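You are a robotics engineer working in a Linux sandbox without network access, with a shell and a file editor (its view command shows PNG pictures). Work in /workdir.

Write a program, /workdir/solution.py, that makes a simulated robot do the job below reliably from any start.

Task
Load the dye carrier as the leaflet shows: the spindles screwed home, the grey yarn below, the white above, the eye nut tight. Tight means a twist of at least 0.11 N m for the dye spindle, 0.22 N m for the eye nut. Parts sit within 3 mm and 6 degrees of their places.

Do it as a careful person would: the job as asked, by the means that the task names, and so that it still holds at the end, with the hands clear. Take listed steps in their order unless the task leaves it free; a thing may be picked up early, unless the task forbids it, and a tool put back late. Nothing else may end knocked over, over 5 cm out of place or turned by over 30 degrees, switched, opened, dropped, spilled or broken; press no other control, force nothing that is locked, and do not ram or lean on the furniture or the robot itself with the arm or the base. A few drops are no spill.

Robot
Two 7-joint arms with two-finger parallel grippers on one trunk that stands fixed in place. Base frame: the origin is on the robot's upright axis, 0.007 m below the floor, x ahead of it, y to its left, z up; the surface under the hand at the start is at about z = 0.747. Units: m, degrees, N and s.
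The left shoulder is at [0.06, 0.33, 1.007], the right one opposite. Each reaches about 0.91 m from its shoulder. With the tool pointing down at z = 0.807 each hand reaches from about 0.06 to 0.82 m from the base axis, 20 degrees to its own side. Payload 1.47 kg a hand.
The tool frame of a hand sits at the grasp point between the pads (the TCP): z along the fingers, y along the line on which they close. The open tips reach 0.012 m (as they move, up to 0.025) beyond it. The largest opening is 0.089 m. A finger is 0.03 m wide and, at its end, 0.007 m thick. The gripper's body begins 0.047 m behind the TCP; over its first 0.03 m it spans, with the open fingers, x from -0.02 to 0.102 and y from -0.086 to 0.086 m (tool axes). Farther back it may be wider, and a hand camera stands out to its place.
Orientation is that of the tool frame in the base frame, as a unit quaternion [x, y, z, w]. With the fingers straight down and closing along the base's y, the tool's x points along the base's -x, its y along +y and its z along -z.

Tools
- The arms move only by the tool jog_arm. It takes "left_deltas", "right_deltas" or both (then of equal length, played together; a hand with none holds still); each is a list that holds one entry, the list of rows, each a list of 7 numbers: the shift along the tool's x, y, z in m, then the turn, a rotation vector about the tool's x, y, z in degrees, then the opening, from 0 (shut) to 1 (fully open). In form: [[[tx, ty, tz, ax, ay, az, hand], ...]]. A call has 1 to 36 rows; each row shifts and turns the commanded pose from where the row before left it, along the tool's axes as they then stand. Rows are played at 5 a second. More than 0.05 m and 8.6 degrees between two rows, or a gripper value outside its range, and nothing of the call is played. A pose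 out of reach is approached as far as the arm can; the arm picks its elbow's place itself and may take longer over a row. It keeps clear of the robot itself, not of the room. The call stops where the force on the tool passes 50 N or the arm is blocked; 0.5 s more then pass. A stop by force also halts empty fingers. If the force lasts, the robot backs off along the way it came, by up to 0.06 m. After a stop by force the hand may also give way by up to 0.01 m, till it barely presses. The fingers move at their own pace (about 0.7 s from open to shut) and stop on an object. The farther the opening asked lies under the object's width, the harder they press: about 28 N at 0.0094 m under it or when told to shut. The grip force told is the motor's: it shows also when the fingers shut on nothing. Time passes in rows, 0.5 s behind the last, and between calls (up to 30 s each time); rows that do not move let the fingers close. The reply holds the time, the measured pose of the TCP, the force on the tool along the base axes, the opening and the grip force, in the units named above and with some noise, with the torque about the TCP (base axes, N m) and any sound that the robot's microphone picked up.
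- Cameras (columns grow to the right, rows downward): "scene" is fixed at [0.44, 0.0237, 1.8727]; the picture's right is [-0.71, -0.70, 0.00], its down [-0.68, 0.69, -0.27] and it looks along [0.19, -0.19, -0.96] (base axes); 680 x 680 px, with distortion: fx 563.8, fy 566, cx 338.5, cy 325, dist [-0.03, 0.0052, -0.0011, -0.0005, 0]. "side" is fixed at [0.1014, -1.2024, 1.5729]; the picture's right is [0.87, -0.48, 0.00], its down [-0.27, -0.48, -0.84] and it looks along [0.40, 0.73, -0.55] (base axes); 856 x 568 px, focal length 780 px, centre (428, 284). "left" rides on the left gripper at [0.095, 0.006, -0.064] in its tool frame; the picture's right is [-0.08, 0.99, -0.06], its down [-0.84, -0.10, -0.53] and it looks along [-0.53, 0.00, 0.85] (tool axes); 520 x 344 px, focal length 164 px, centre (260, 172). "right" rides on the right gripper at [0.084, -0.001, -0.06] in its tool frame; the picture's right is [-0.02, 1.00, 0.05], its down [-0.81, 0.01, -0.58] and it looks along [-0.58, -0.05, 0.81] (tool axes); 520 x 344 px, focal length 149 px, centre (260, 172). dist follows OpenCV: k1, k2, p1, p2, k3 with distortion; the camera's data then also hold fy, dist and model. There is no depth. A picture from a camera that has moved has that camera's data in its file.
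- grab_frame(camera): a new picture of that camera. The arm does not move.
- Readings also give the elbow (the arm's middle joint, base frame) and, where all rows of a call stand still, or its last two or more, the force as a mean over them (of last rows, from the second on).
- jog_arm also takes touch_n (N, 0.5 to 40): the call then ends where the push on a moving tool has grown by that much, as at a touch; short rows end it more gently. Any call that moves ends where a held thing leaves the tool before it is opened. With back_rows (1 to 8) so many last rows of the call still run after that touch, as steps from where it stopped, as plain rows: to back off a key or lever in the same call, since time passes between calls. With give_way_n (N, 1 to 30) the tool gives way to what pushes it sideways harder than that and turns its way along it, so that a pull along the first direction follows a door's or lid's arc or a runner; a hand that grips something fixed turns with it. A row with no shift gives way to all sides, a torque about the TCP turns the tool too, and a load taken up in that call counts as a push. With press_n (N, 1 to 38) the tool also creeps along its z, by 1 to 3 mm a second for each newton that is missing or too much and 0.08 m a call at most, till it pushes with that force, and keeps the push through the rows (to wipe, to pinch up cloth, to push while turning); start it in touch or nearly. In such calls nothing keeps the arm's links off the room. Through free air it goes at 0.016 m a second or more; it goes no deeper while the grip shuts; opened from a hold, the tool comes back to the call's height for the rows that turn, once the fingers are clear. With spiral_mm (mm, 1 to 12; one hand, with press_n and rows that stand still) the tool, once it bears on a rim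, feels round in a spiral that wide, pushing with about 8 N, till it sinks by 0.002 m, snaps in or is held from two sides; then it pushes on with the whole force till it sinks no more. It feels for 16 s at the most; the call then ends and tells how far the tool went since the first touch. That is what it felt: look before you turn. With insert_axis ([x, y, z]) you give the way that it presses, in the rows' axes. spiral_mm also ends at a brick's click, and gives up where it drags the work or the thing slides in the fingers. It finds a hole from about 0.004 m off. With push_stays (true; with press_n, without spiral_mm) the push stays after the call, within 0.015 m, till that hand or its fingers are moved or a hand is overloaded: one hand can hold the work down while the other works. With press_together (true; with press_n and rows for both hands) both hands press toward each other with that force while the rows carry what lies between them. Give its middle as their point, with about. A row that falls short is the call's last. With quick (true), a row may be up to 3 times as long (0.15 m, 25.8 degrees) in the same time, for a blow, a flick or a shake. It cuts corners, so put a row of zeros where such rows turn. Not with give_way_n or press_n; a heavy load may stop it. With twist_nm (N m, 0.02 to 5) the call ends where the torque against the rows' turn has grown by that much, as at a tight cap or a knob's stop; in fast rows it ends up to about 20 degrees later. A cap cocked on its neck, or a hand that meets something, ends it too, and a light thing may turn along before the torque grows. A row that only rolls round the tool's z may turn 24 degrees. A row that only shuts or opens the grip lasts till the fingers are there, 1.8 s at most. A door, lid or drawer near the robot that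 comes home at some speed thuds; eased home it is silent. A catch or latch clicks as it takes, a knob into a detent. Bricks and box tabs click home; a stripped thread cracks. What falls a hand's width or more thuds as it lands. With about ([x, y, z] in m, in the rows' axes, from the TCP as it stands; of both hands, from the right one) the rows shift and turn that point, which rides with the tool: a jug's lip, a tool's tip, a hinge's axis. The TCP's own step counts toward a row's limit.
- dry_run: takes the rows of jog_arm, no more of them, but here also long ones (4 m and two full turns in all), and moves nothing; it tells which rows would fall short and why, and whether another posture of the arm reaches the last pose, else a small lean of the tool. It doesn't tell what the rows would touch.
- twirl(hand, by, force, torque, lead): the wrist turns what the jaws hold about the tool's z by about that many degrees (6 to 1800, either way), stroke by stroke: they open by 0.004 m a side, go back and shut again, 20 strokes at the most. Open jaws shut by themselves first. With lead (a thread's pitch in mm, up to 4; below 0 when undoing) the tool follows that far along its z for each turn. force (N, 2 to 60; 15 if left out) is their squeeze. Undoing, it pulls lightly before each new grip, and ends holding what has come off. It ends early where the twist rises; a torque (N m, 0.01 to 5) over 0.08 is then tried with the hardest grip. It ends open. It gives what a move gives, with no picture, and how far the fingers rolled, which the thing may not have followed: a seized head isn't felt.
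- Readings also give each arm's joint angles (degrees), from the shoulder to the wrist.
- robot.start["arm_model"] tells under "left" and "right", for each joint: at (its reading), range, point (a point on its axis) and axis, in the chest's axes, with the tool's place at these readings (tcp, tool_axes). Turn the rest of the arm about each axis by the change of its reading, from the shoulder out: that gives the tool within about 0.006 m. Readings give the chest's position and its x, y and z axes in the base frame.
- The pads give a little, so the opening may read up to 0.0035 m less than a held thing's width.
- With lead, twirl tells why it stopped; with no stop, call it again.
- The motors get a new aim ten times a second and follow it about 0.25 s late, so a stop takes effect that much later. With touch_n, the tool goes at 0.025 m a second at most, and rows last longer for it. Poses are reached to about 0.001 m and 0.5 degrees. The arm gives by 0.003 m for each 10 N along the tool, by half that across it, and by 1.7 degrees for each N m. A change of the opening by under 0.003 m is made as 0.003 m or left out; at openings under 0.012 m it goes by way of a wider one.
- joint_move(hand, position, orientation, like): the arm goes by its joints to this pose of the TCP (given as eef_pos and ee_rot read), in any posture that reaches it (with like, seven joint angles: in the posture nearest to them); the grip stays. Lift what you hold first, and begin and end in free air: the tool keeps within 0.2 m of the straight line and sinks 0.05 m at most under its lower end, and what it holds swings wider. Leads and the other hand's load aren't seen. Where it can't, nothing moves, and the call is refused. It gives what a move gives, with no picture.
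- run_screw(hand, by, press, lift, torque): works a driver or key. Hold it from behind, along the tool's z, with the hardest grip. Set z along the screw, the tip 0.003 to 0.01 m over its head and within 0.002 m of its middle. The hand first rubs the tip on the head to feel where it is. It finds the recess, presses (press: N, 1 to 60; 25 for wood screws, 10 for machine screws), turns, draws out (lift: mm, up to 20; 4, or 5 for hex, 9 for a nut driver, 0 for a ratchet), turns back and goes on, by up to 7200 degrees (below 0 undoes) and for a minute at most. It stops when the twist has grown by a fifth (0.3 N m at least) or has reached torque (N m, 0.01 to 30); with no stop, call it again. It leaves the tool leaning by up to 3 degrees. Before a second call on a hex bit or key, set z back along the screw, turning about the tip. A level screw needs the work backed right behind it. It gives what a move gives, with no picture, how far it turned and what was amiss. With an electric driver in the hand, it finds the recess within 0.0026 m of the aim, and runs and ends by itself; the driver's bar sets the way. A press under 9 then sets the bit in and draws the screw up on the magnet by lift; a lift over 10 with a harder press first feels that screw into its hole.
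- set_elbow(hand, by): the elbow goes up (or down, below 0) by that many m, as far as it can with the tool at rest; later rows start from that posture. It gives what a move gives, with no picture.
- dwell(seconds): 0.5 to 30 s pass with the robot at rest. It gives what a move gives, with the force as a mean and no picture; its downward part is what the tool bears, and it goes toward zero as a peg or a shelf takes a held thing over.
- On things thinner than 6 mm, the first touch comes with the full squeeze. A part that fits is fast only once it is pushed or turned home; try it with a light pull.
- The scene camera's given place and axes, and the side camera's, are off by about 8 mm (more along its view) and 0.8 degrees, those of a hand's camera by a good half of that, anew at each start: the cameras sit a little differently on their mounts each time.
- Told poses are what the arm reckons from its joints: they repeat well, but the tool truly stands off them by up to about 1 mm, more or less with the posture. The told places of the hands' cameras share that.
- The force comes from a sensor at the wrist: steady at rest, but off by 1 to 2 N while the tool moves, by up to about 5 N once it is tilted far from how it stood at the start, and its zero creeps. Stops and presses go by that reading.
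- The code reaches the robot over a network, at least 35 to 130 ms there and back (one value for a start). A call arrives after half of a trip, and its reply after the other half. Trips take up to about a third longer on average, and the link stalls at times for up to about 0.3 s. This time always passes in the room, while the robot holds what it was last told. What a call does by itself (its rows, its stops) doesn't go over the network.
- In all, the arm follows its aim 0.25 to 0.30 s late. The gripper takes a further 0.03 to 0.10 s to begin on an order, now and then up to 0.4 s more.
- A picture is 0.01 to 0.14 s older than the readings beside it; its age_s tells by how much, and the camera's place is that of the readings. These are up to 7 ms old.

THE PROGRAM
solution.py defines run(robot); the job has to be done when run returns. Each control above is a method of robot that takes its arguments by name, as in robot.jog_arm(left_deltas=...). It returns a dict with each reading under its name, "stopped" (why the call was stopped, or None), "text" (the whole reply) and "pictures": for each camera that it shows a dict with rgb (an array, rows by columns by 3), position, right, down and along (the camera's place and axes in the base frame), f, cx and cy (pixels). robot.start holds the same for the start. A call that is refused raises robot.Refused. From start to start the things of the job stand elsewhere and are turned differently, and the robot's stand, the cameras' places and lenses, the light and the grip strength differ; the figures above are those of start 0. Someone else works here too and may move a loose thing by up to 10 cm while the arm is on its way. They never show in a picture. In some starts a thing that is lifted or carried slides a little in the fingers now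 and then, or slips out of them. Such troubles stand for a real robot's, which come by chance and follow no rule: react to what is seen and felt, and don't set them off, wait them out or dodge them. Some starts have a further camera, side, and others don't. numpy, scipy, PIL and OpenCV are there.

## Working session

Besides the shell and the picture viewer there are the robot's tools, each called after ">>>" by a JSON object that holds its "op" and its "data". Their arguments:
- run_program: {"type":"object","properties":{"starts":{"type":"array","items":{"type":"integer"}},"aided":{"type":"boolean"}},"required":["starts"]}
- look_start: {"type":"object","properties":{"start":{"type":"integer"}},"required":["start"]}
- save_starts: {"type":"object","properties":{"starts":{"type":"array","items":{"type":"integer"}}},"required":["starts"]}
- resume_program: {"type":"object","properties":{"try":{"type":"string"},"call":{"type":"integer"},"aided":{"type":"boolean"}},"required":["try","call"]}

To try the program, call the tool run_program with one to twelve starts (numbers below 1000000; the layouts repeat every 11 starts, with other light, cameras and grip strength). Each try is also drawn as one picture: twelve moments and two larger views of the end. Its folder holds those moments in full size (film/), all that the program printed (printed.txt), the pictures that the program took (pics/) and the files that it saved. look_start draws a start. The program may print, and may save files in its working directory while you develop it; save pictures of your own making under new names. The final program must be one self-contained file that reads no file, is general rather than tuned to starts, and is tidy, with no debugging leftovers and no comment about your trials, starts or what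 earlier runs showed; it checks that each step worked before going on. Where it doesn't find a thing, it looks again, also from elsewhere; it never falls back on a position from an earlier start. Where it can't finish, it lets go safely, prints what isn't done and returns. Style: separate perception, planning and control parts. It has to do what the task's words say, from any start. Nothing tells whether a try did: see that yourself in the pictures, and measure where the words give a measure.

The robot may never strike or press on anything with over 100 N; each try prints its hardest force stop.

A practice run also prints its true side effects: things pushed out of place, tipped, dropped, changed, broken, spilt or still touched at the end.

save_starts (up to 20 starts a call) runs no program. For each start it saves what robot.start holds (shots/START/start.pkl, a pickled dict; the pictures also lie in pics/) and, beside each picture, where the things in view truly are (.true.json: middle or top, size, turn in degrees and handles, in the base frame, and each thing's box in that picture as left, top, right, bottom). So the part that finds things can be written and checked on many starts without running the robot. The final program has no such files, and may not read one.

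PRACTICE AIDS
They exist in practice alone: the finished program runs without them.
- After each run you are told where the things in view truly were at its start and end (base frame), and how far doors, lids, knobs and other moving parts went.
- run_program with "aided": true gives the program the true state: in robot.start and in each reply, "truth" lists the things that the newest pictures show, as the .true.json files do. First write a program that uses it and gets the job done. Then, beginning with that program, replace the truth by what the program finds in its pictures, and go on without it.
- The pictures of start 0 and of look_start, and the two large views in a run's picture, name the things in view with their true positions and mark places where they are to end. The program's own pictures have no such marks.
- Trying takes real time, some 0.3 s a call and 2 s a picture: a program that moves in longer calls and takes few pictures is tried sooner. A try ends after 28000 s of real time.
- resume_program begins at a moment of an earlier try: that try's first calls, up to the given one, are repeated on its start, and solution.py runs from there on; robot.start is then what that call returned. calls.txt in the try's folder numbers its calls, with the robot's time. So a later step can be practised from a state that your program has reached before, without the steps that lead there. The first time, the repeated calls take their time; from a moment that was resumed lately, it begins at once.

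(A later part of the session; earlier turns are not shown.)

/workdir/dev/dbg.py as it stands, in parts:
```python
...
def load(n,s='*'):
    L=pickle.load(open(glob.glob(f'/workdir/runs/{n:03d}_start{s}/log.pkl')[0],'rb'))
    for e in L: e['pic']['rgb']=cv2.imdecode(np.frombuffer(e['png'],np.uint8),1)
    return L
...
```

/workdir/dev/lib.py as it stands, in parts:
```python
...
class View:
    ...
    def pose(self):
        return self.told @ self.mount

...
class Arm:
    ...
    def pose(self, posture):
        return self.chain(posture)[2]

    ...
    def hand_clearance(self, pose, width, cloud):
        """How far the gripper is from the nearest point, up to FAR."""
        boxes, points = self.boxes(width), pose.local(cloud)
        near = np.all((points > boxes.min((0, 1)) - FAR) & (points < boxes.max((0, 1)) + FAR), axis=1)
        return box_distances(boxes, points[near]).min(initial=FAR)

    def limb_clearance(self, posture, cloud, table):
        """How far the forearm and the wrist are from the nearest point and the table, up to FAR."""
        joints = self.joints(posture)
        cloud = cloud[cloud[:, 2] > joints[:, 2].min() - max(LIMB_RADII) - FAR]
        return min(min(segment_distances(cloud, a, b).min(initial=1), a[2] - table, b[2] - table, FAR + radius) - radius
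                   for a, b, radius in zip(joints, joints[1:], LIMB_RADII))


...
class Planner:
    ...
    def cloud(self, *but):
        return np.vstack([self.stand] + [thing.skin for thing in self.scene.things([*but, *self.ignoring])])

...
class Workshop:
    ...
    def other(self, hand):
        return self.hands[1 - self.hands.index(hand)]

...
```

```bash
cd /workdir && cat src/90_load.py; cat mk; cat dev/mock.py
```

```text
# ======================================================================================================================
# Control: loading the carrier
# ======================================================================================================================

STACK = (GREY, SPACER, WHITE, CONE)
SPINDLE_TWIST, NUT_TWIST = 0.2, 0.34
ATTEMPTS = 6


def search_offsets(step):
    """Level offsets at which to try a fit: none, then two widening rounds."""
    return [np.zeros(3), *(step * heading(np.arange(0, 360, 60))), *(2 * step * heading(np.arange(15, 360, 36)))]


class Job(Workshop):
    """The steps of the leaflet.  Each of them can be begun anew after a mishap."""

    def steps(self):
        """What each step achieves, its method and its arguments."""
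        steps = [("the base within reach", self.prepare)]
        for number, seat in enumerate(SEATS, 1):
            steps += [(f"spindle {number} started", self.start_screw, SPINDLE, seat + SPINDLE_FOOT * Z, BOSS_TOP),
                      (f"spindle {number} screwed home", self.run_spindle_down),
                      (f"spindle {number} tight", self.tighten_spindle)]
        height = SPINDLE_FOOT + COLLAR_TOP
        for kind in STACK:
            steps += [(f"{kind.name} {number} on", self.stack, kind, seat + height * Z)
                      for number, seat in enumerate(SEATS, 1)]
            height += kind.shape.height
        for kind in (STAR, WASHER):
            steps.append((f"{kind.name} on", self.stack, kind, height * Z))
            height += kind.shape.height
        return steps + [("eye nut started", self.start_screw, NUT, height * Z, POST_TOP),
                        ("eye nut tight", self.tighten_nut)]

    def part_at(self, kind, place, yaw=0.0):
        """A part at a place of the kit's drawing, in the base's frame."""
        return Thing(kind, Pose(self.scene.scale * place, rotation(yaw * Z)), self.scene.scale)

    def check_base(self, view, held=None):
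        if not self.scene.read_base(view, held):
            raise Mishap("the base isn't where it was")

    def bring_over(self, hand, place, lowest_foot, entry):
        """Holds the load over its place and looks at both; gives the tool's pose with the load's foot at `entry`."""
        scene, kind = self.scene, hand.load.kind
        yaws = SEAT_BEARINGS if kind is STAR else range(0, 360, 10)
        targets = [(0, (scene.base.pose @ self.part_at(kind, place, yaw).pose).at_height(lowest_foot)) for yaw in yaws]
        if kind in (SPINDLE, NUT):
            targets = self.planner.wound_back(hand.arm, hand.load, targets)
        cloud, lift = self.planner.cloud(), entry - lowest_foot + 0.035
        cloud = cloud[(cloud[:, 2] > lowest_foot + 0.002) & (norm(level(cloud - scene.base.point(place))) > 0.012)]
        plan = self.planner.placing(hand.arm, hand.load, hand.width, targets, lift, hand.posture, cloud)
        if plan is None:
            raise Mishap(f"the {hand.side} hand can't bring the {kind.name} to its place")
        target = scene.base.pose.inverse() @ plan.option
        self.travel(hand, plan.posture)
        view = hand.look()
        hand.follow_load(view)
        self.check_base(view, hand.held)
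        return (scene.base.pose @ target).at_height(entry) @ hand.load.pose.inverse()

    # Threads

    def start_screw(self, kind, place, thread_top):
        """Sets a spindle or the nut on its thread and turns it till it holds against a light pull."""
        hand = self.fetch(kind)
        top = self.scene.base.point(thread_top * Z)[2]
        entry = self.bring_over(hand, place, top, top)
        for offset in search_offsets(0.0015)[:7]:
            hand.move(entry.shifted(offset + 0.015 * Z))
            hand.settle(entry.shifted(offset + 0.006 * Z))
            if not hand.feel(hand.aim.shifted(-0.018 * Z), 3, CREEP):
                raise Mishap(f"the {kind.name} didn't meet its thread")
            began, axis = hand.posture, hand.held.pose.p
            hand.turn(min(hand.arm.roll_room(began)[1] - 3, 300), axis, press_n=5, twist_nm=0.15)
            turned = hand.aim
            if hand.is_held_fast():
                hand.load = None
                self.scene.mounted.append(self.part_at(kind, place))
                return
            hand.move(turned.at_height(entry.p[2] + 0.015))
            hand.roll(hand.arm.roll_sign * (began[6] - hand.posture[6]))
        raise Mishap(f"the thread of the {kind.name} didn't catch")

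    def reach_top(self, top, tips, width, opening):
        """Has a hand stand over the point `top` with its open tips at the height `tips`; gives the hand."""
        for hand in self.hands:
            if norm(level(hand.pose.p - top)) < 0.008:
                hand.open(opening)
                hand.move(Pose(level(top) + hand.pose.p[2] * Z, axes(-Z, hand.aim.x)))
                return hand
        hand = self.hand_of(min(self.planner.workers, key=lambda arm: norm(top - arm.shoulder)))
        local = self.scene.base.pose.local(top)
        pose = Pose(level(top) + (tips + finger_tip(width)) * Z, axes(-Z, top - hand.arm.shoulder))
        self.check_base(self.look_from(hand, hand.arm.posture(pose.at_height(top[2] + 0.07))))
        pose = pose.shifted(level(self.scene.base.pose.apply(local) - top))
        hand.open(opening)
        hand.settle(pose.at_height(top[2] + 0.04))
        if hand.feel(hand.aim.at_height(pose.p[2]), 4):
            raise Mishap(f"the {hand.side} fingers came down on something")
        return hand

    def check_height(self, hand, part):
        """Lifts the open hand off a screwed part and feels whether the part's top is where it belongs."""
        top = part.pose.p + part.height * Z
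        hand.move(hand.aim.at_height(top[2] + 0.045))
        rise = self.touch(hand, top, 0.014) - top[2]
        if rise > 0.003:
            raise Mishap(f"the {part.kind.name} stands {rise * 1000:.0f} mm too high")

    def run_spindle_down(self):
        spindle = self.scene.on_base[-1]
        top, width = spindle.point(SPINDLE_LENGTH * Z), 2 * ROD_RADIUS * spindle.scale
        hand = self.reach_top(top, top[2] - 0.032, width, width + 0.012)
        left = 360 * STUD_LENGTH * spindle.scale / THREAD_PITCH
        while left > 0:
            hand.roll(hand.arm.roll_room(hand.posture)[0] + 3)
            began = hand.posture
            hand.grip(width)
            stopped = hand.roll(hand.arm.roll_room(began)[1] - 3, THREAD_PITCH, twist_nm=0.07)
            turned = abs(hand.posture[6] - began[6])
            left -= max(turned, 40)
            hand.open(width + 0.012)
            if stopped and turned < 40:
                break
        self.check_height(hand, spindle)

    def tighten_spindle(self):
        """The thin rod slips in the pads before it is tight, so the last twist is given at the collar."""
        scene, spindle = self.scene, self.scene.on_base[-1]
        for arc in (30, 18):
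            plan = self.make_room(lambda planner: planner.tightening(spindle, arc), spindle.pose.p)
            if plan is not None:
                break
        else:
            raise Mishap("there is no room to take the spindle by its collar")
        hand, grasp, planned = self.hand_of(plan.arm), plan.option, scene.base.pose
        hand.open(grasp.opening)
        self.travel(hand, plan.posture)
        self.check_base(hand.look())
        grasp, spindle = replace(grasp, pose=scene.base.pose @ planned.inverse() @ grasp.pose), scene.on_base[-1]
        hand.move(grasp.hover)
        if hand.feel(grasp.pose, 5) and hand.pose.gap(grasp.pose)[0] > 0.003:
            raise Mishap("the hand met something on its way to the collar")
        start = hand.aim
        for _ in range(6):
            tight = hand.wrench(spindle.pose.p, grasp.width, SPINDLE_TWIST, arc, 2)
            hand.open(grasp.opening)
            hand.move(start)
            if tight:
                break
        else:
            raise Mishap("the spindle doesn't come tight")
        hand.move(grasp.hover, speed=0.08)
        if len(scene.mounted) == SPINDLE.count:
            scene.base.kind = CARRIER

    def take_eye(self, hand, width, opening):
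        """Grips the nut's eye by its flat sides, whichever way it faces."""
        for _ in range(2):
            if hand.shuts_on(width):
                return
            hand.open(opening)
            hand.roll(60 if hand.arm.roll_room(hand.posture)[1] > 60 else -120)
        hand.grip(width)

    def tighten_nut(self):
        nut = self.scene.on_base[-1]
        width, opening = 2 * EYE_WIRE * nut.scale, 2 * nut.radius + 0.01
        tips = self.scene.base.point((POST_TOP + NUT_BODY) * Z)[2]
        hand = self.reach_top(nut.pose.p + (nut.height + 0.015) * Z, tips, width, opening)
        for _ in range(26):
            if hand.arm.roll_room(hand.posture)[0] < -180:
                hand.roll(-180)
            self.take_eye(hand, width, opening)
            stopped = hand.roll(min(180, hand.arm.roll_room(hand.posture)[1]), THREAD_PITCH, 12, twist_nm=0.1)
            hand.open(opening)
            arc = min(30, hand.arm.roll_room(hand.posture)[1])
            tight = stopped and hand.wrench(nut.pose.p, width, NUT_TWIST, arc, 1)
            hand.open(opening)
            if tight:
                return self.check_height(hand, nut)
        raise Mishap("the eye nut doesn't come tight")

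    # Rings

    def stack(self, kind, place):
        """Sees to it that a part sits on its spindle or on the post.  After a mishap it may be there already."""
        part = self.part_at(kind, place)
        rise = self.inspect(part) if self.lacks(kind) else None
        if rise is None:
            hand = self.fetch(kind)
            self.thread_on(hand, place)
            rise = self.scene.height_on_peg(hand.look(), part)
            if rise is None or rise > 0.003:
                rise = self.inspect(part)
        if rise is None or rise > 0.006:
            raise Mishap(f"the {kind.name} isn't down in its place")
        self.scene.mounted.append(part)

    def thread_on(self, hand, place):
        """Puts the held part over its peg, and lets go as low as the peg allows, which comes up against the palm."""
        base, kind = self.scene.base, hand.load.kind
        seat = base.point(place)[2]
        top = base.point((SPINDLE_FOOT + SPINDLE_LENGTH if kind in STACK else POST_TOP) * Z)[2]
        deepest = max(seat, top - (hand.pose.p - hand.held.pose.p)[2] - PALM + 0.006)
        entry = self.bring_over(hand, place, deepest, top)
        for offset in search_offsets(0.0015 if kind in STACK else 0.001):
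            hand.move(entry.shifted(offset + 0.012 * Z))
            hand.settle(entry.shifted(offset + 0.005 * Z))
            if not hand.feel(hand.aim.shifted(-0.013 * Z), 7 if kind.shape is PACKAGE else 3.5, CREEP):
                break
            hand.move(hand.aim.at_height(entry.p[2] + 0.007))
        else:
            raise Mishap(f"the {kind.name} doesn't go on")
        end = entry.p[2] - (top - deepest)
        if not hand.feel(Pose(hand.pose.p, hand.aim.R).at_height(end + 0.002), 5) and deepest == seat:
            hand.feel(hand.aim.at_height(end - 0.003), 3, CREEP)
        hand.open(hand.width + 0.012)
        hand.move(hand.aim.at_height(entry.p[2] + 0.04))

    def inspect(self, part):
        """How far above its place a part sits, as seen from the side, or None if it isn't there."""
        base = self.scene.base
        middle = base.pose.apply(part.middle)
        workers = sorted(map(self.hand_of, self.planner.workers), key=self.is_parked)
        for turn, hand in product((0, 40, -40, 80, -80, 130, -130, 180), workers):
            yaw = bearing(middle - base.middle) + turn
            posture = self.planner.viewing(hand.arm, middle + 0.1 * heading(yaw), 0, yaw, 0.12)
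            if posture is not None:
                view = self.look_from(hand, posture)
                self.check_base(view)
                return self.scene.height_on_peg(view, part)
        raise Mishap(f"there is no view of the place of the {part.kind.name}")

    # The whole

    def persist(self, method, *arguments):
        """Does a step, with a fresh look at everything after each mishap; tells whether it was done."""
        for attempt in range(ATTEMPTS):
            try:
                if attempt:
                    self.withdraw()
                if attempt or self.scene.base is None:
                    self.survey()
                if self.scene.base_measured and not self.planner.workers:
                    self.bring_base()
                method(*arguments)
                return True
            except Mishap as mishap:
                print(f"Trouble: {mishap}.")
        return False

    def run(self):
        steps = self.steps()
        while steps and self.persist(*steps[0][1:]):
            steps.pop(0)
        self.persist(self.withdraw)
        print("Not done: " + ", ".join(step[0] for step in steps) + "." if steps else "The carrier is loaded.")


def run(robot):
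    Job(robot).run()
#!/bin/bash
# mk from to : mock runs on two cores
cd /workdir; export OMP_NUM_THREADS=1 OPENBLAS_NUM_THREADS=1; ./build.sh; cp dev/lib.py /tmp/lib_used.py
if [ $# = 2 ]; then L=$(seq $1 $2); else L="$@"; fi
echo $L | tr ' ' '\n' | xargs -P2 -n1 python3 dev/mock.py 2>&1 | cut -c1-260
# usage: mock.py seeds...  (0-10 real layouts, others random). Kinematics only, perfect perception.
exec(open('/workdir/dev/dbg.py').read())
import traceback, lib, os
cv2.setNumThreads(1)
S0=pickle.load(open('/workdir/shots/0/start.pkl','rb'))
class Fake:
    class Refused(Exception): pass
    def __init__(s):
        s.start=S0; s.arm={h:Arm(h,S0) for h in('left','right')}; s.q={h:np.array(S0[h+'_joint angles']) for h in s.arm}; s.n=0
        for a in s.arm.values(): a.low=a.low-LIMIT_MARGIN; a.high=a.high+LIMIT_MARGIN
        s.cmd={h:s.arm[h].pose(s.q[h]) for h in s.arm}; s.w={h:FULL_WIDTH for h in s.arm}; s.start={**S0,**s.read()}
    def read(s):
        r=dict(stopped=None); s.n+=1
        for h in s.arm:
            p=s.arm[h].pose(s.q[h]); r.update({h+'_eef_pos':p.p,h+'_ee_rot':Rotation.from_matrix(p.R).as_quat(),h+'_joint angles':s.q[h],h+'_width':s.w[h],h+'_wrist_force':np.zeros(3),h+'_wrist_torque':np.zeros(3)})
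        return r
    def jog_arm(s,left_deltas=None,right_deltas=None,**o):
        h='left' if left_deltas else 'right'; H=J.hands[h=='right']; st='/'.join(f.name for f in traceback.extract_stack()[-6:-3]); worst=0
        cloud=J.planner.cloud()
        for r in (left_deltas or right_deltas)[0]:
            s.cmd[h]=s.cmd[h]@Pose(r[:3],rotation(r[3:6])); q=s.arm[h].solve(s.cmd[h],s.q[h])
            w=r[6]*FULL_WIDTH; s.w[h]=max(w,H.__dict__.get('on',0))
            if w>H.__dict__.get('on',0): H.on=0
            if q is None: s.cmd[h]=s.arm[h].pose(s.q[h]); OUT.append('SHORT:'+st); break
            s.q[h]=q
        worst=H.arm.hand_clearance(s.cmd[h],s.w[h],cloud)
        if worst<-.003 and 'touch' not in st and 'nut' not in st and 'eye' not in st: OUT.append(f'HIT{worst*1000:.0f}:{st}')
        return s.read()
    def joint_move(s,hand,position,like,orientation):
        s.q[hand]=np.array(like); s.cmd[hand]=s.arm[hand].pose(s.q[hand]); return s.read()
def layout(seed):
    if seed<11:
        pic,th,off=pickle.load(open(f'/workdir/dev/lay/sv_r{seed}.pkl','rb')); v=View(pic); v.table_tone=v.tone_at(TABLE_MIDDLE)
        th=[unpk(t).shifted(off) for t in th]
        if seed==8: th.append(Thing(CONE,Pose((.6,.09,.742)),th[0].scale))
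        return th,v.on_plane(table_corners(v),.742)
    g=np.random.default_rng(seed); U=g.uniform; k=U(.94,1.06); z=.742
    F=Pose((U(.5,.76),U(-.18,.18),z),rotation(U(-8,8)*Z))
    def put(kind,x,y,R,z0=0): 
        t=Thing(kind,Pose(R=F.R@R),k).resting_on(z+z0); return t.shifted(level(F.apply((x,y,0))-t.middle))
    yaw=lambda a=None:rotation((U(0,360) if a is None else a)*Z)
    sx,sy=U(0,.12),U(-.45,-.28)
    while norm(level(F.apply((sx,sy,0))-(.06,-.33,0)))>.8: sx-=.02
    th=[put(BASE,0,0,yaw()),put(RACK,U(-.06,.06),U(.14,.27),yaw(0)),put(LEAFLET,U(.26,.34),U(-.08,.15),yaw(90)@rotation(30*X)),put(BLOCK,sx,sy,yaw()),put(STAR,sx+U(-.015,.015),sy+U(-.015,.015),yaw(),BLOCK_TOP*k)]
    for kind in[SPINDLE]*3+[NUT,WASHER]+[GREY,WHITE,SPACER,CONE]*3:
        while 1:
            tilt=kind.rests[0][0] if seed<1000 or g.random()>.25 else kind.rests[-1][0]
            t=put(kind,U(-.32,.22),U(-.05 if kind is SPINDLE else -.48,-.1 if kind is NUT else .52),yaw()@rotation(tilt*X))
            if t.middle[0]<.3 or abs(t.middle[1])>.6 or min(norm(level(t.middle-(.06,y,0))) for y in(.33,-.33))>.86: continue
            c=np.vstack([o.skin for o in th if o.kind is not STAR or t.skin[:,2].max()>z+.013]); 
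            if cKDTree(c[:,:2]).query(t.skin[:,:2])[0].min()>.008: th.append(t); break
    x0=min(-.42,.24-F.p[0])
    return th,F.apply([(x0,-.65,0),(.5,-.65,0),(.5,.7,0),(x0,.7,0)])
def ro(s,view):
    if s.base: return
    th,s.corners=layout(seed); s.base=th[0]; s.fixtures={t.kind:t for t in th if t.kind in(RACK,BLOCK,LEAFLET)}; s.loose=[t for t in th[1:] if t.kind not in s.fixtures]
class V:
    def __init__(s,*a): s.mount=Pose()
    def tone_at(s,p): return 0
lib.View=V; Link.picture=lambda s,c:None; Hand.look=lambda s:V()
Scene.read_overhead=ro; Scene.read_close=lambda *a:True; Scene.read_base=lambda *a:True; Scene.height_on_peg=lambda *a:0.
Scene.locate=lambda s,v,t,*a:t; Scene.seek=lambda *a:None; lib.fit=lambda v,t,*a:replace(t,score=1); lib.read_load=lambda v,l,t:l
def feel(s,pose,*a,**k):
    f=sys._getframe(1)
    if f.f_code.co_name=='touch': s.move(f.f_locals['pose']); return True
    if f.f_code.co_name=='start_screw': s.move(f.f_locals['entry']); return True
    if f.f_code.co_name=='descend' and len(a)>1: s.move(pose.shifted((.005-FLOOR_GAP)*Z)); return True
    if f.f_code.co_name=='lay_down' and k: return True
    s.move(pose); return False
Hand.feel=feel; Hand.is_held_fast=lambda s:True
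def so(s,w): s.on=w; s.opening=0; s.play([s.aim]); s.load_width=w; return True
Hand.shuts_on=so
def wr(s,axis,w,t,arc,step): s.grip(w); s.turn(arc,axis); return True
Hand.wrench=wr; roll=Hand.roll; Hand.roll=lambda s,*a,**k:roll(s,*a,**k) or k.get('twist_nm')==.1
def mi(s,*a):
    Exception.__init__(s,*a); OUT.append(f'MISHAP[{STEP}] {a[0]}'); raise SystemExit
Mishap.__init__=mi
def spy(cls,name,f):
    o=getattr(cls,name)
    def g(s,*a,**k): r=o(s,*a,**k); x=f(r,*a); x and OUT.append(x); return r
    setattr(cls,name,g)
spy(Workshop,'shift',lambda r,t,*a:'sh:'+t.kind.name.split()[-1][:4]+'/'+sys._getframe(2).f_code.co_name[:2])
spy(Workshop,'slide_base',lambda r,g,*a:f'B({g[0]:.2f},{g[1]:.2f})')
spy(Hand,'wrench',lambda r,ax,w,t,arc,st:'arc18' if arc==18 else '')
spy(Planner,'passing',lambda r,*a:r and f'h{a[0].pose(r.option[0]).p[2]-.742:.2f}'.replace('0.',''))
for seed in map(int,sys.argv[1:]):
    OUT=[]; t0=time.time(); R=Fake(); J=Job(R); STEP='survey'
    try:
        J.survey()
        for STEP,m,*a in J.steps(): m(*a)
        STEP='end'; J.withdraw()
    except SystemExit: pass
    print(seed,f'{time.time()-t0:.0f}s',R.n,f'w{len(J.planner.workers)}',*[o+(f'x{OUT.count(o)}' if OUT.count(o)>1 else '') for o in dict.fromkeys(OUT)],flush=True)
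```

```bash
cd /workdir && cat src/40_survey.py
```

```text
# ======================================================================================================================
# Perception: what lies on the table
# ======================================================================================================================

TABLE_GUESS = 0.742
TABLE_MIDDLE = np.array(list(product(spaced(0.35, 0.85, 0.02), spaced(-0.56, 0.56, 0.02), [TABLE_GUESS])))
SEARCH_ORDER = ((SPACER, WASHER), (WHITE, GREY), (STAR,), (CONE, SPINDLE, NUT))
SCALES = (0.93, 0.98, 1.03, 1.08)
LEAST_MATCH = {"steel": 0.36, "polished": 0.45, "wood": 0.36, "print": 0.55, "grey": 0.42, "white": 0.42,
               "black": 0.42, "orange": 0.3, "yellow": 0.3}


def blobs(mask, least_area):
    """The masks of the connected patches of at least this area, largest first."""
    _, labels, stats, _ = cv2.connectedComponentsWithStats(mask.astype(np.uint8))
    areas = stats[1:, cv2.CC_STAT_AREA]
    return [labels == 1 + k for k in np.argsort(-areas)[:16] if areas[k] >= least_area]


def round_peak(values, radius):
    """The mask of a disc round the highest value."""
    return cv2.circle(np.zeros(values.shape, np.uint8), cv2.minMaxLoc(values)[3], int(radius), 1, -1)


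def best_of(things):
    return max(things, key=lambda thing: thing.score, default=None)


def is_found(thing):
    return thing is not None and thing.score >= LEAST_MATCH[thing.kind.colour]


def ways_to_lie(thing, in_doubt):
    """Guesses at how a thing lies: about as thought or, if that is in doubt, in any way that looks alike from afar."""
    if in_doubt and (thing.kind is NUT or thing.kind.shape is PACKAGE):
        return [thing.turned(R @ thing.pose.R.T).resting_on(thing.foot) for R in thing.kind.attitudes()]
    turns = (0,) if thing.stands and len(thing.kind.rests[0][1]) == 1 else (-3, 0, 3)
    flips = (0, 180) if in_doubt and thing.kind is SPINDLE else (0,)
    return [thing.turned(rotation((turn + flip) * Z)) for turn, flip in product(turns, flips)]


def table_corners(view):
    """The corners of the table's top in a picture from above."""
    top = cv2.morphologyEx((view.colours["table"] > 0.5).astype(np.uint8), cv2.MORPH_OPEN, disc(3))
    return cv2.convexHull(cv2.findNonZero(blobs(top, 1)[0].astype(np.uint8)))[:, 0]


class Survey:
    """Finds things in a zone of one picture.  Pixels that one thing explains aren't used again."""

    def __init__(self, view, table, zone, disproved=()):
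        self.view, self.table, self.zone, self.disproved = view, table, zone > 0, disproved

    def strike_out(self, thing, grown=1):
        self.zone &= ~self.view.silhouette(thing, grown)

    def best_in(self, blob, kind, scale, paint):
        """The thing of this kind that fits best with its middle within the blob's box."""
        left, top, width, height = cv2.boundingRect(blob.astype(np.uint8))
        guesses = []
        for attitude in kind.attitudes():
            thing = Thing(kind, Pose(R=attitude), scale).resting_on(self.table + (BLOCK_TOP if kind is STAR else 0))
            middle = self.view.on_plane((left + width / 2, top + height / 2), thing.middle[2])
            guesses.append(thing.shifted(middle - thing.middle))
        return match_any(self.view, guesses, paint, np.array([width, height]) // 2 + 3)

    def candidates(self, kind, scale, known):
        """The best thing of a kind in each patch of its colour.  `known` keeps them from call to call."""
        view = self.view
        paint = view.colours[kind.colour] * self.zone
        for thing in self.disproved:
            if thing.kind is kind:
                paint *= ~view.silhouette(thing)
        sample = Thing(kind, Pose(view.on_plane(view.centre, self.table)), scale)
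        mask = cv2.morphologyEx((paint > 0.5).astype(np.uint8), cv2.MORPH_CLOSE, disc(2))
        for patch in blobs(mask, 0.15 * view.silhouette(sample).sum()):
            key = kind, np.flatnonzero(patch).tobytes()
            if key not in known:
                known[key] = self.best_in(patch, kind, scale, paint)
            yield known[key]

    def find(self, wanted, scale):
        """The things whose kinds are listed (one entry for each thing), the best matches first."""
        wanted, found, known = list(wanted), [], {}
        while wanted:
            best = best_of(thing for kind in dict.fromkeys(wanted) for thing in self.candidates(kind, scale, known))
            if not is_found(best):
                break
            found.append(best)
            wanted.remove(best.kind)
            self.strike_out(best)
            known = {key: thing for key, thing in known.items() if not thing.is_near(best)}
        return found

    def find_large(self, kind, blob, paint, scales=SCALES):
        """A large thing, with its size."""
        sized = [fit([self.view], self.best_in(blob, kind, scale, paint), Slack(turn=(0, 0, 5), scale=0.05), (5, 3, 2))
                 for scale in scales]
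        thing = best_of(replace(thing, score=match_near(self.view, [thing], 0).score) for thing in sized)
        if not is_found(thing):
            return None
        self.strike_out(thing, 3 if kind is LEAFLET else 1)
        return thing

    def find_base(self, kind=BASE, scales=SCALES):
        paint = self.view.colours["steel"] * self.zone
        radius = PLATE_RADIUS * self.view.pixels_per_metre(TABLE_MIDDLE.mean(0))
        inner, outer = (disc(share * radius).astype(np.float32) for share in (1.0, 1.35))
        inside, within = (cv2.filter2D(paint, -1, kernel) for kernel in (inner, outer))
        roundness = inside / inner.sum() - (within - inside) / (outer.sum() - inner.sum())
        return self.find_large(kind, round_peak(roundness, radius / 2), paint, scales)

    def find_leaflet(self):
        paint = self.view.colours["print"]
        side = int(0.2 * self.view.pixels_per_metre(TABLE_MIDDLE.mean(0)))
        density = cv2.blur(paint * self.zone, (side, side))
        for _ in range(3):
            peak = round_peak(density, side)
            leaflet = self.find_large(LEAFLET, peak, paint)
            if leaflet is not None:
                return leaflet
            density[peak > 0] = 0
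        return None

    def find_wood(self, kind, blob):
        """Wood may have the table's colour, so it is sought by its edges."""
        thing = self.best_in(blob, kind, 1.0, self.view.colours["wood"])
        return fit([self.view], thing, Slack(turn=(0, 0, 3), scale=0.04)) if is_found(thing) else None

    def find_block(self, star):
        near = cv2.circle(np.zeros(self.zone.shape, np.uint8), np.rint(self.view.project(star.middle)).astype(int),
                          int(0.03 * self.view.pixels_per_metre(star.middle)), 1, -1)
        paint = np.maximum(self.view.colours["wood"], self.view.silhouette(star))
        return self.best_in(near, BLOCK, star.scale, paint)

    def find_rack(self):
        holes = ((self.view.colours["hole"] > 0.5) & self.zone).astype(np.uint8)
        places = blobs(cv2.dilate(holes, disc(0.04 * self.view.pixels_per_metre(TABLE_MIDDLE.mean(0)))), 1)
        racks = filter(None, (self.find_wood(RACK, place) for place in places))
        return best_of(replace(rack, score=match_near(self.view, [rack], 0).score) for rack in racks)


class Drift:
    """The error of the places that the overhead camera gives, learnt from things that a hand has seen as well."""
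    SPREAD = np.array([0.02, 0.02, 0.015, 0.015])

    def __init__(self):
        self.pairs, self.terms = {}, np.zeros(4)

    def basis(self, place):
        x, y, _ = place - TABLE_MIDDLE.mean(0)
        return np.array([[1, 0, x, -y], [0, 1, y, x], [0, 0, 0, 0]]) * self.SPREAD

    def at(self, place):
        return self.basis(place) @ self.terms

    def learn(self, surveyed, seen):
        self.pairs[tuple(surveyed)] = self.basis(surveyed), level(seen - surveyed)
        bases, errors = map(np.array, zip(*self.pairs.values()))
        weights = np.ones(len(errors))
        for _ in range(5):
            weighted = bases * weights[:, None, None] / 0.003 ** 2
            normal = np.einsum("nij,nik->jk", weighted, bases) + np.eye(4)
            self.terms = np.linalg.solve(normal, np.einsum("nij,ni->j", weighted, errors))
            weights = 1 / (1 + (norm(bases @ self.terms - errors) / 0.004) ** 2)


class Scene:
    """What is known of the table and the things on it.

    `mounted` parts are in the base's frame.  `surveyed` holds the places that the overhead camera gave, and `unseen`
    the things that no hand has looked at since.  `missed` are things that weren't there when a hand looked.
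    """

    def __init__(self):
        self.table, self.corners = TABLE_GUESS, None
        self.base, self.base_measured = None, False
        self.mounted, self.loose, self.fixtures = [], [], {}
        self.drift, self.surveyed, self.unseen, self.missed = Drift(), {}, set(), []

    @property
    def scale(self):
        return self.base.scale

    @property
    def on_base(self):
        return [thing.at(self.base.pose @ thing.pose) for thing in self.mounted]

    def parts(self, kind):
        return [thing for thing in self.loose if thing.kind is kind]

    def wanted(self, kinds):
        """One entry for each part of these kinds that isn't mounted yet."""
        return [kind for kind in kinds for _ in range(kind.count - sum(thing.kind is kind for thing in self.mounted))]

    def things(self, but=()):
        everything = [self.base, *self.on_base, *self.loose, *self.fixtures.values()]
        return [thing for thing in everything if thing is not None and thing not in but]

    def covers(self, target):
        """The hulls of the neighbours that may hide some of a thing."""
        near = [thing.hulls(-0.0003) for thing in self.things([target]) if thing.is_near(target, 0.02)]
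        return np.concatenate(near) if near else None

    def edge_distance(self, point):
        """How far inside the table's edge a point is."""
        return cv2.pointPolygonTest(self.corners[:, :2].astype(np.float32), tuple(map(float, point[:2])), True)

    def floor_under(self, thing, tolerance):
        """The height of the table, the block or the base's plate if the thing lies on it, else of its own foot."""
        on_plate = thing.kind is not self.base.kind and norm(level(thing.middle - self.base.middle)) < self.base.radius
        steps = [PLATE_TOP] if on_plate else [0, BLOCK_TOP] if thing.kind is STAR else [0]
        floor = min((self.table + step * self.scale for step in steps), key=lambda z: abs(z - thing.foot))
        return floor if thing.foot - floor < tolerance else thing.foot

    def forget_survey(self, thing):
        self.surveyed.pop(thing, None)
        self.unseen.discard(thing)

    def take(self, thing):
        self.forget_survey(thing)
        self.loose.remove(thing)

    def set_table(self, z):
        for thing in self.things():
            thing.pose = thing.pose.shifted((z - self.table) * Z)
        self.table = z

    def set_scale(self, scale):
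        for thing in [self.base, *self.loose]:
            thing.scale = scale

    def survey_error(self, place):
        """What has to be added to a place that the overhead camera gives."""
        return self.drift.at(place) + (self.table - TABLE_GUESS) * Z

    def as_surveyed(self, thing):
        return thing.shifted(-self.survey_error(thing.middle))

    def correct_unseen(self):
        for thing in self.unseen:
            place = self.surveyed[thing]
            thing.pose = thing.pose.shifted(place + self.survey_error(place) - thing.middle)

    def read_overhead(self, view):
        """Finds everything anew in a picture from above that no arm is in."""
        corners = table_corners(view)
        zone = cv2.fillConvexPoly(np.zeros(view.size[::-1], np.uint8), corners, 1)
        survey = Survey(view, TABLE_GUESS, zone, list(map(self.as_surveyed, self.missed)))
        leaflet = survey.find_leaflet()
        if self.base_measured:
            self.follow_base(survey)
        else:
            self.base = survey.find_base()
        if self.base is None:
            return
        self.corners = view.on_plane(corners, TABLE_GUESS)
        self.loose = [thing for kinds in SEARCH_ORDER for thing in survey.find(self.wanted(kinds), self.scale)]
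        fixtures = list(filter(None, [leaflet, survey.find_rack()]))
        if BLOCK not in self.fixtures:
            fixtures += map(survey.find_block, self.parts(STAR))
        self.fixtures.update({thing.kind: thing for thing in fixtures})
        fresh = self.loose + fixtures + ([] if self.base_measured else [self.base])
        self.surveyed = {thing: thing.middle for thing in fresh}
        self.unseen = set(fresh)
        self.correct_unseen()

    def follow_base(self, survey):
        """Strikes the base and its parts out of a survey, and notices if it has been moved."""
        view, base = survey.view, self.base
        seen = match_near(view, [self.as_surveyed(base)], 0.012)
        found = Survey(view, TABLE_GUESS, survey.zone).find_base(base.kind, (self.scale,))
        if found is not None and norm(level(found.middle - seen.middle)) > 0.012 and found.score > seen.score:
            yaw = bearing(base.pose.x) + wrapped(bearing(found.pose.x) - bearing(base.pose.x), 120)
            seen = found.at(Pose(found.pose.p, rotation(yaw * Z)))
            base.pose = seen.pose.shifted(self.survey_error(seen.middle))
        for thing in [seen] + [thing.at(seen.pose @ thing.pose) for thing in self.mounted]:
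            survey.strike_out(thing, 4)

    def seek(self, view, kind):
        """Looks for a part of this kind in all of a hand's picture, also on the base's plate."""
        pixels = np.dstack(np.meshgrid(*map(np.arange, view.size)))
        places = view.on_plane(pixels, self.table)
        zone = norm(level(places - view.pose.p)) < 0.35
        for a, b in zip(self.corners, np.roll(self.corners, 1, 0)):
            inward = np.cross(Z, b - a)
            zone &= ((places - a) @ inward) * ((self.corners.mean(0) - a) @ inward) > 0
        known = [replace(self.base, kind=POST_AND_BOSSES), *self.things([self.base])]
        view.blinds = np.concatenate([view.blinds] + [thing.hulls() for thing in known])
        survey = Survey(view, self.table, zone)
        for thing in known:
            survey.strike_out(thing, 2)
        for thing in survey.find([kind] * 3, self.scale):
            found = self.locate(view, thing, 0.005, 0.015)
            if found is not None and found.score > 0.6 and view.shows(found.skin).mean() > 0.4:
                self.loose.append(found)
                return

    def locate(self, view, thing, distance, tolerance, in_doubt=False):
        """Seeks a thing near its place in a hand's picture.  `tolerance` is how far off heights may seem in it."""
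        covers = self.covers(thing)
        found = match_near(view, ways_to_lie(thing, in_doubt), distance, covers)
        if not is_found(found):
            return None
        lean = 0 if found.stands else 15 if thing.kind is NUT else 4
        found = fit([view], found, Slack((0.004, 0.004, 0.008), (lean, lean, 5)), (4, 3, 2, 1.5), covers=covers)
        sight = found.middle - view.pose.p
        return found.shifted(sight * (self.floor_under(found, tolerance) - found.foot) / sight[2])

    def read_close(self, view, target, tolerance):
        """Brings a thing and its neighbours up to date from a hand's picture.  Tells whether it is there."""
        near = [thing for thing in [*self.loose, *self.fixtures.values()]
                if thing is not target and thing.kind is not LEAFLET and thing.is_near(target, 0.08)
                and view.shows(thing.skin[::10]).mean() > 0.7]
        for thing in [target, *near]:
            distance = 0.05 if not self.drift.pairs else 0.02 if thing in self.unseen or thing is target else 0.01
            found = self.locate(view, thing, distance, tolerance, in_doubt=thing is target)
            if found is None and thing is target:
                self.missed.append(replace(target))
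                return False
            if found is not None:
                thing.pose, thing.score = found.pose, found.score
                self.unseen.discard(thing)
                if thing in self.surveyed:
                    self.drift.learn(self.surveyed[thing], thing.middle)
                    self.correct_unseen()
        return True

    def read_base(self, view, held=None):
        """Brings the base's place up to date from a calibrated hand's picture.  Tells whether it is there."""
        base, best = self.base, None
        for start in (base, match_near(view, [base], 0.03)):
            covers = [part.at(start.pose @ part.pose).hulls(0.001) for part in self.mounted if part.kind is not SPINDLE]
            covers += [] if held is None else [held.hulls(0.002)]
            found = fit([view], start, Slack((0.003, 0.003, 0), (0, 0, 2)), (5, 3, 2, 1.5, 1.5),
                        covers=np.concatenate(covers) if covers else None)
            best = found if best is None or found.score > best.score + 0.1 else best
        if best.score > 0.55:
            base.pose, base.score = best.pose, best.score
        return best.score > 0.55

    def height_on_peg(self, view, part):
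        """How far above its place a part (in the base's frame) sits on its peg, or None if it isn't there."""
        part = part.at(self.base.pose @ part.pose)
        paint, covers, rises = view.colours[part.kind.colour], self.covers(part), spaced(-0.006, 0.05, 0.002)
        scores = [match(view, part.shifted(rise * Z), paint, 1, covers).score for rise in rises]
        return rises[np.argmax(scores)] if max(scores) >= LEAST_MATCH[part.kind.colour] else None


def read_load(view, load, tool):
    """How a held thing seems to sit between the pads, along which it may have slid and turned; in the tool's frame."""
    held, best = load.at(tool @ load.pose), None
    slides = [held.shifted(tool.R @ (x, 0, z)) for x, z in product(spaced(-0.012, 0.012, 0.003), (0, 0.005, 0.01))]
    for start in (held, match_near(view, slides, 0)):
        start = start.shifted(-((start.middle - held.middle) @ tool.y) * tool.y)
        found = fit([view], start, Slack((0.004, 0, 0.004), (0, 4, 0)), (5, 3, 2, 1.5, 1.5), tool.R)
        best = found if best is None or found.score > best.score + 0.1 else best
    return best.at(tool.inverse() @ best.pose)
```

```bash
cd /workdir && cat dev/spy.py dev/dbg.py go sm t tr; cat dev/sub.py
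```

```text
import pickle as _pk, time as _tm, traceback as _tb, sys as _sys
_LOG=[]; _OUT=open('trace.txt','w')
def say(*a): print(*a,file=_OUT,flush=True)
def _r(v,n=4): return np.round(np.asarray(v,float),n).tolist()
def desc(t): return f"{t.kind.name[:14]} m={_r(t.middle)} yaw={bearing(t.pose.x):.1f} z={_r(t.pose.z,3)} s={t.scale:.4f} sc={t.score:.2f}"
_call=Link.call
def _spy(self,control,**a):
    st=[f.name for f in _tb.extract_stack()[:-1] if f.name not in('play','call','run','<module>','picture')][-3:]
    try: r=_call(self,control,**a)
    except Exception as e: say('REFUSED',e,_r(a['like'],0) if 'like' in a else '',_r(a['position'],3) if 'position' in a else ''); raise
    Link.n=getattr(Link,'n',0)+1
    if control=='grab_frame':
        W=_W[0]; h=[x for x in W.hands if x.side==a['camera']]
        pk=lambda t:(t.kind.name,t.kind is CARRIER,t.pose.p,t.pose.R,t.scale)
        _LOG.append(dict(n=Link.n,tag='/'.join(st),cam=a['camera'],pic=r['pictures'][a['camera']],truth=r.get('truth'),state={k:v for k,v in self.readings.items() if k not in('pictures','text','truth')},
            mount=(h[0].mount.p,h[0].mount.R) if h else None,tone=h[0].table_tone if h else None,load=pk(h[0].load) if h and h[0].load else None,table=W.scene.table,things=[pk(t) for t in W.scene.things()]))
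        say(Link.n,'PIC',len(_LOG)-1,a['camera'],'/'.join(st))
    else:
        h=a.get('hand') or ('left' if 'left_deltas' in a else 'right')
        ex=[l.replace('the force on the tool changed by as much as was asked; the commanded pose','TOUCH|').split('|')[0][:100] for l in r['text'].split('\n') if not l.startswith(('chest','left_','right_','time')) and 'joints allow' not in l]
        dq=np.abs(np.array(a['like'])-r[h+'_joint angles']).max() if 'like' in a else 0
        say(Link.n,r['time'],h[0],'/'.join(st),*r[h+'_eef_pos'],'F',*r[h+'_wrist_force'],'T',*r[h+'_wrist_torque'],'w',r[h+'_width'],'q7',r[h+'_joint angles'][6],f'dq={dq:.0f}' if dq>5 else '',*ex)
    return r
Link.call=_spy
_W=[]; _init=Workshop.__init__
def _ini(self,robot):
    _W[:]=[self]
    if 'left' not in robot.start.get('pictures',{}) or 'right' not in robot.start['pictures']:
        if 'left_eef_pos' not in robot.start: robot.start.update(robot.dwell(seconds=.5)); Link.n=getattr(Link,'n',0)+1
        robot.start['pictures']={c:robot.grab_frame(camera=c)['pictures'][c] for c in('left','right')}; Link.n=getattr(Link,'n',0)+2
    _init(self,robot)
_CONST={k:v for k,v in list(globals().items()) if isinstance(v,Kind) or isinstance(v,type) and v.__module__==Pose.__module__}
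class _P(_pk.Pickler):
    def persistent_id(s,o):
        if isinstance(o,Link): return 'link'
        if isinstance(o,(Kind,type)): return next((k for k,v in _CONST.items() if v is o),None)
def checkpoint(W,tag='',sfx=''):
    import os; os.makedirs('ck',exist_ok=True); n=getattr(Link,'n',0)
    W._readings={k:v for k,v in W.link.readings.items() if k not in('pictures','text')}
    with open(f'ck/{n}{sfx}.pkl','wb') as f: _P(f).dump(W.__dict__)
    say('CHECKPOINT',n,tag)
def restore(cls,robot,name,n):
    Link.n=n; W=cls(robot)
    class U(_pk.Unpickler):
        def persistent_load(s,k): return W.link if k=='link' else _CONST[k]
    W.__dict__.update(U(open(f'/workdir/runs/{name}/ck/{n}.pkl','rb')).load()); return W
Workshop.__init__=_ini
_rc=Scene.read_close
def _rc2(self,view,target,*a):
    m=target.middle; ok=_rc(self,view,target,*a); tr=_LOG[-1]['truth'] or []
    e=min([target.middle-t['centre'] for t in tr],key=norm,default=np.zeros(3))
    say('   SEE',ok,desc(target),'moved',_r((target.middle-m)*1000,1),'err',_r(e*1000,1)); return ok
Scene.read_close=_rc2
_ro=Scene.read_overhead
def _ro2(self,view):
    _ro(self,view); say('   SURVEY',*[f"{t.kind.name.split()[-1 if t.kind.shape is not PACKAGE else 0]}({t.middle[0]:.2f},{t.middle[1]:.2f},{t.score:.2f})" for t in [self.base,*self.loose,*self.fixtures.values()] if t])
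Scene.read_overhead=_ro2
def dump():
    for e in _LOG:
        if 'rgb' in e['pic']: e['pic']=dict(e['pic']); e['png']=cv2.imencode('.png',e['pic'].pop('rgb'))[1].tobytes()
    _pk.dump(_LOG,open('log.pkl','wb'))
def guarded(f):
    def run(robot):
        try: f(robot)
        except Exception: say(_tb.format_exc()); print(_tb.format_exc()[-90:])
        finally: dump()
    return run

_rb=Scene.read_base
def _rb2(self,view,*a):
    p=self.base.pose; ok=_rb(self,view,*a); say('   BASE',ok,desc(self.base),'moved',_r((self.base.pose.p-p.p)*1000,1)); return ok
Scene.read_base=_rb2
_rl=read_load
def _true(m,name=''): return min([t['centre']-m for t in _LOG[-1]['truth'] or [] if name.split()[-1] in t['name']],key=norm,default=np.zeros(3))
def read_load(view,load,tool):
    s=_rl(view,load,tool); h=[h for h in _W[0].hands if h.side==_LOG[-1]['cam']][0]
    say('   LOAD',load.kind.name,'d',_r((s.middle-load.middle)*1000,1),'rot',_r(rotation_vector(s.pose.R@load.pose.R.T)[1],1),f'sc={s.score:.2f}','TRUE',_r(_true(h.held.middle,load.kind.name)@tool.R*1000,1)); return s
_hp=Scene.height_on_peg
def _hp2(self,view,part):
    r=_hp(self,view,part); p=part.at(self.base.pose@part.pose)
    say('   PEG',part.kind.name,r and round(r,4),'sc',round(match(view,p.shifted((r or 0)*Z),view.colours[p.kind.colour],1,self.covers(p)).score,2),'true',_r(_true(p.middle,part.kind.name)*1000,1)); return r
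Scene.height_on_peg=_hp2
_to=Workshop.touch
def _to2(self,hand,point,d):
    z=_to(self,hand,point,d); say('   TOUCH',_r(point),'rise',_r((z-point[2])*1000,1)); return z
Workshop.touch=_to2
_ss=Scene.set_scale
def _ss2(self,k):
    say('   SCALE',_r(k),'true',_r([t['size'][2]/.1804 for t in _LOG[0]['truth'] or [] if 'base' in t['name']])); _ss(self,k)
Scene.set_scale=_ss2
_ps=Job.persist
def _ps2(self,method,*a):
    self.done=getattr(self,'done',0); checkpoint(self,f'step {self.done} {method.__name__} '+' '.join(x.name for x in a if isinstance(x,Kind)))
    if self.done>=globals().get('STOP_AT',99): raise SystemError('dev stop')
    ok=_ps(self,method,*a); self.done+=1; return ok
Job.persist=_ps2
def _mi(self,*a):
    Exception.__init__(self,*a); 
    if isinstance(self,Refusal): return
    say('MISHAP',*a); Mishap.n=getattr(Mishap,'n',0)+1; checkpoint(_W[0],'mishap','m')
    if Mishap.n>=globals().get('MAX_MISHAPS',99): raise SystemError(f'dev stop: {a}')
Mishap.__init__=_mi
@guarded
def run(robot):
    if 'RESUME' in globals():
        J=restore(Job,robot,*RESUME); st=Job.steps; k=J.done; Job.steps=lambda s:st(s)[k:]
    else: J=Job(robot)
    J.run()
import sys; sys.path.insert(0,'/workdir/dev')
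from lib import *
import pickle, json, time, glob
from view import mosaic
np.set_printoptions(precision=4,suppress=True,linewidth=170)
def rgb_of(view): return np.clip(np.exp(view.tone)-8,0,255).astype(np.uint8)
def draw(view,things,k=3,crop=None,size=130,rgb=None,covers=None,gamma=1):
    im=rgb_of(view) if rgb is None else rgb
    if gamma!=1: im=(255*(im/255.)**gamma).astype(np.uint8)
    im=cv2.resize(im,None,fx=k,fy=k,interpolation=cv2.INTER_CUBIC)
    cols=[(255,0,0),(0,255,0),(0,255,255),(255,0,255),(255,255,0)]
    for i,t in enumerate(things):
        for p in view.outline(t,covers)[1]:
            x,y=np.rint((p+.5)*k-.5).astype(int); im[y:y+2,x:x+2]=cols[i%5]
    if crop is not None:
        c=(view.project(crop)+.5)*k
        im=cv2.getRectSubPix(im,(int(size*k),int(size*k)),(float(round(c[0]))+.5,float(round(c[1]))+.5))
    return im
def desc(t): return f"{t.kind.name[:14]} p={t.pose.p} yaw={bearing(t.pose.x):.1f} z={np.round(t.pose.z,3)} s={t.scale:.4f} sc={t.score:.2f}"
KINDS={k.name:k for k in (BASE,SPINDLE,GREY,SPACER,WHITE,CONE,STAR,WASHER,NUT,RACK,BLOCK,LEAFLET)}
def unpk(t): return Thing(CARRIER if t[1] else KINDS[t[0]],Pose(t[2],t[3]),t[4])
def load(n,s='*'):
    L=pickle.load(open(glob.glob(f'/workdir/runs/{n:03d}_start{s}/log.pkl')[0],'rb'))
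    for e in L: e['pic']['rgb']=cv2.imdecode(np.frombuffer(e['png'],np.uint8),1)
    return L
def tool(e,h=None):
    h=h or e['cam']; return Pose(e['state'][h+'_eef_pos'],Rotation.from_quat(e['state'][h+'_ee_rot']).as_matrix())
def mkview(e,mount=None):
    if e['cam'] in('scene','side'):
        v=View(e['pic']); v.table_tone=v.tone_at(TABLE_MIDDLE); return v
    hulls=np.array([Box(a,b).hulls[0] for a,b in gripper_boxes(e['state'][e['cam']+'_width'])])
    v=View(e['pic'],mount or Pose(*e['mount']),placed_hulls(hulls,tool(e),grown=.001),e['tone'])
    if e['tone'] is None: v.table_tone=v.tone_at(TABLE_MIDDLE)
    return v
import lib as _lib
class FakeLink:
    def __init__(s): s.readings={}
def ck(n,s,call):
    d=glob.glob(f'/workdir/runs/{n:03d}_start{s}')[0]; L=FakeLink()
    class U(pickle.Unpickler):
        def persistent_load(s,k): return L if k=='link' else getattr(_lib,k)
    W=Job.__new__(Job); W.__dict__.update(U(open(f'{d}/ck/{call}.pkl','rb')).load()); L.readings=getattr(W,'_readings',{}); return W
#!/bin/bash
# go "python options" : dev build
cd /workdir; echo "$1" > /tmp/o.py; ./build.sh dev/spy.py /tmp/o.py && python3 -m py_compile solution.py
#!/bin/bash
# sm N : summary of the runs of batch N
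for d in $(ls -dv /workdir/runs/$(printf %03d $1)_*); do echo "== $(basename $d) $(grep CHECKPOINT.*step $d/trace.txt | tail -1)"; awk '/CHECKPOINT.*step/{s=$4" "$5; k=$2} /^[0-9]/{c=$1} /^MISHAP/{print "  ",c,"(ck "k")",s,$0} /^[A-Za-z]*Error/&&!/SystemError/{print} /heard/&&!/left the tool/{print "   ",$1,$4,substr($0,index($0,"heard"),30)}' $d/trace.txt | cut -c1-170; done
#!/bin/bash
# t [batch [start]] : print trace of a run (default last)
if [ -n "$1" ]; then d=$(ls -d /workdir/runs/$(printf %03d $1)_start${2:-*}); else d=$(ls -d /workdir/runs/*/ | tail -1); fi
if grep -q "^SystemError" $d/trace.txt; then sed '/^Traceback/,$d' $d/trace.txt; else cat $d/trace.txt; fi | sed -e 's/carrier base//; s/z=\[-\?0.0, -\?0.0, 1.0\]//; s/persist\///; s/; the comman.*//; s/stopped in row/ST/; s/ (\(left\|right\) hand)//' | cut -c1-190
#!/bin/bash
# tr batch start from to
/workdir/t $1 $2 | awk -v a=$3 -v b=$4 '/^[0-9]/{c=$1} c>=a&&c<=b' | sed 's/ T [-0-9. ]* w / w /'
def sub(f,*pairs):
    s=open('/workdir/'+f).read()
    for a,b in pairs:
        assert a in s,(f,a); s=s.replace(a,b)
    open('/workdir/'+f,'w').write(s)
```

```bash
cd /workdir && python3 - <<'E'
from dev.sub import sub
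sub('dev/mock.py',("OUT.append(f'MISHAP[{STEP}] {a[0]}'); raise SystemExit","""OUT.append(f'MISHAP[{STEP}] {a[0]} '+'/'.join(f.name for f in traceback.extract_stack()[-5:-1]))
    if 'clear way' in a[0]:
        l=sys._getframe(1).f_locals; h=l['hand']; P=J.planner; A=h.arm
        for nm,q in(('start',h.posture),('goal',l['posture'])):
            print(seed,nm,q.round(),A.pose(q).p,h.load and h.load.kind.name,{k:(round(A.hand_clearance(A.pose(q),h.width,c),3),round(A.limb_clearance(q,c,J.scene.table),3)) for k,c in(('stand',P.stand),('things',P.cloud()[len(P.stand):]),('other',J.other(h).bulk))})
    raise SystemExit"""))
E
sed -i 's/cut -c1-260/sed "s,np.float64,,g" | cut -c1-300/' mk; ./mk 3 5 7 8
```

```text
3 start [ 63.   3.  -4. 139. -83.  41. -52.] [0.3952 0.0199 0.8768] None {'stand': ((0.05), 0.05), 'things': ((0.023), 0.05), 'other': ((0.05), 0.05)}
3 goal [-85. -20.   0. 122.   0.  78.   0.] [ 0.0926 -0.7047  1.0581] None {'stand': ((0.05), 0.05), 'things': ((0.05), 0.05), 'other': ((0.05), 0.05)}
3 3s 37 w2 B(0.44,0.08) B(0.44,0.02) MISHAP[the base within reach] the right arm has no clear way look_from/travel/park/travel
5 start [ 58.  18.  -5. 121. -69.  43. -60.] [0.4712 0.0469 0.8621] None {'stand': ((0.05), 0.05), 'things': ((0.024), 0.05), 'other': ((0.05), 0.05)}
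5 goal [-85. -20.   0. 122.   0.  78.   0.] [ 0.0926 -0.7047  1.0581] None {'stand': ((0.05), 0.05), 'things': ((0.05), 0.05), 'other': ((0.05), 0.05)}
5 8s 144 w2 sh:pack/br B(0.54,-0.02) h20 MISHAP[spindle 2 started] the right arm has no clear way look_from/travel/park/travel
8 start [ 67.   1.  -2. 141. -53.  62. -43.] [ 0.342  -0.0726  0.8632] None {'stand': ((0.05), 0.05), 'things': ((0.024), 0.05), 'other': ((0.05), 0.05)}
8 goal [-85. -20.   0. 122.   0.  78.   0.] [ 0.0926 -0.7047  1.0581] None {'stand': ((0.05), 0.05), 'things': ((0.05), 0.05), 'other': ((0.05), 0.05)}
8 45s 288 w2 sh:spac/br sh:pack/brx2 sh:cone/br B(0.67,-0.19) B(0.44,-0.12) h20x2 sh:spin/fe MISHAP[spindle 3 started] the right arm has no clear way look_from/travel/park/travel
7 start [ 46.   8.   1. 145. 155.  66.  11.] [0.3737 0.1279 0.942 ] None {'stand': ((0.05), 0.05), 'things': ((0.038), (0.036)), 'other': ((0.041), 0.05)}
7 goal [-85. -20.   0. 122.   0.  78.   0.] [ 0.0926 -0.7047  1.0581] None {'stand': ((0.05), 0.05), 'things': ((0.05), 0.05), 'other': ((0.05), 0.05)}
7 59s 631 w2 sh:spac/br sh:spin/br B(0.44,-0.12) h20x4 sh:pack/ma sh:spin/fe sh:pack/fex2 sh:plat/ma sh:spac/fe MISHAP[eye nut started] the right arm has no clear way fetch/pass_over/park/travel
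```

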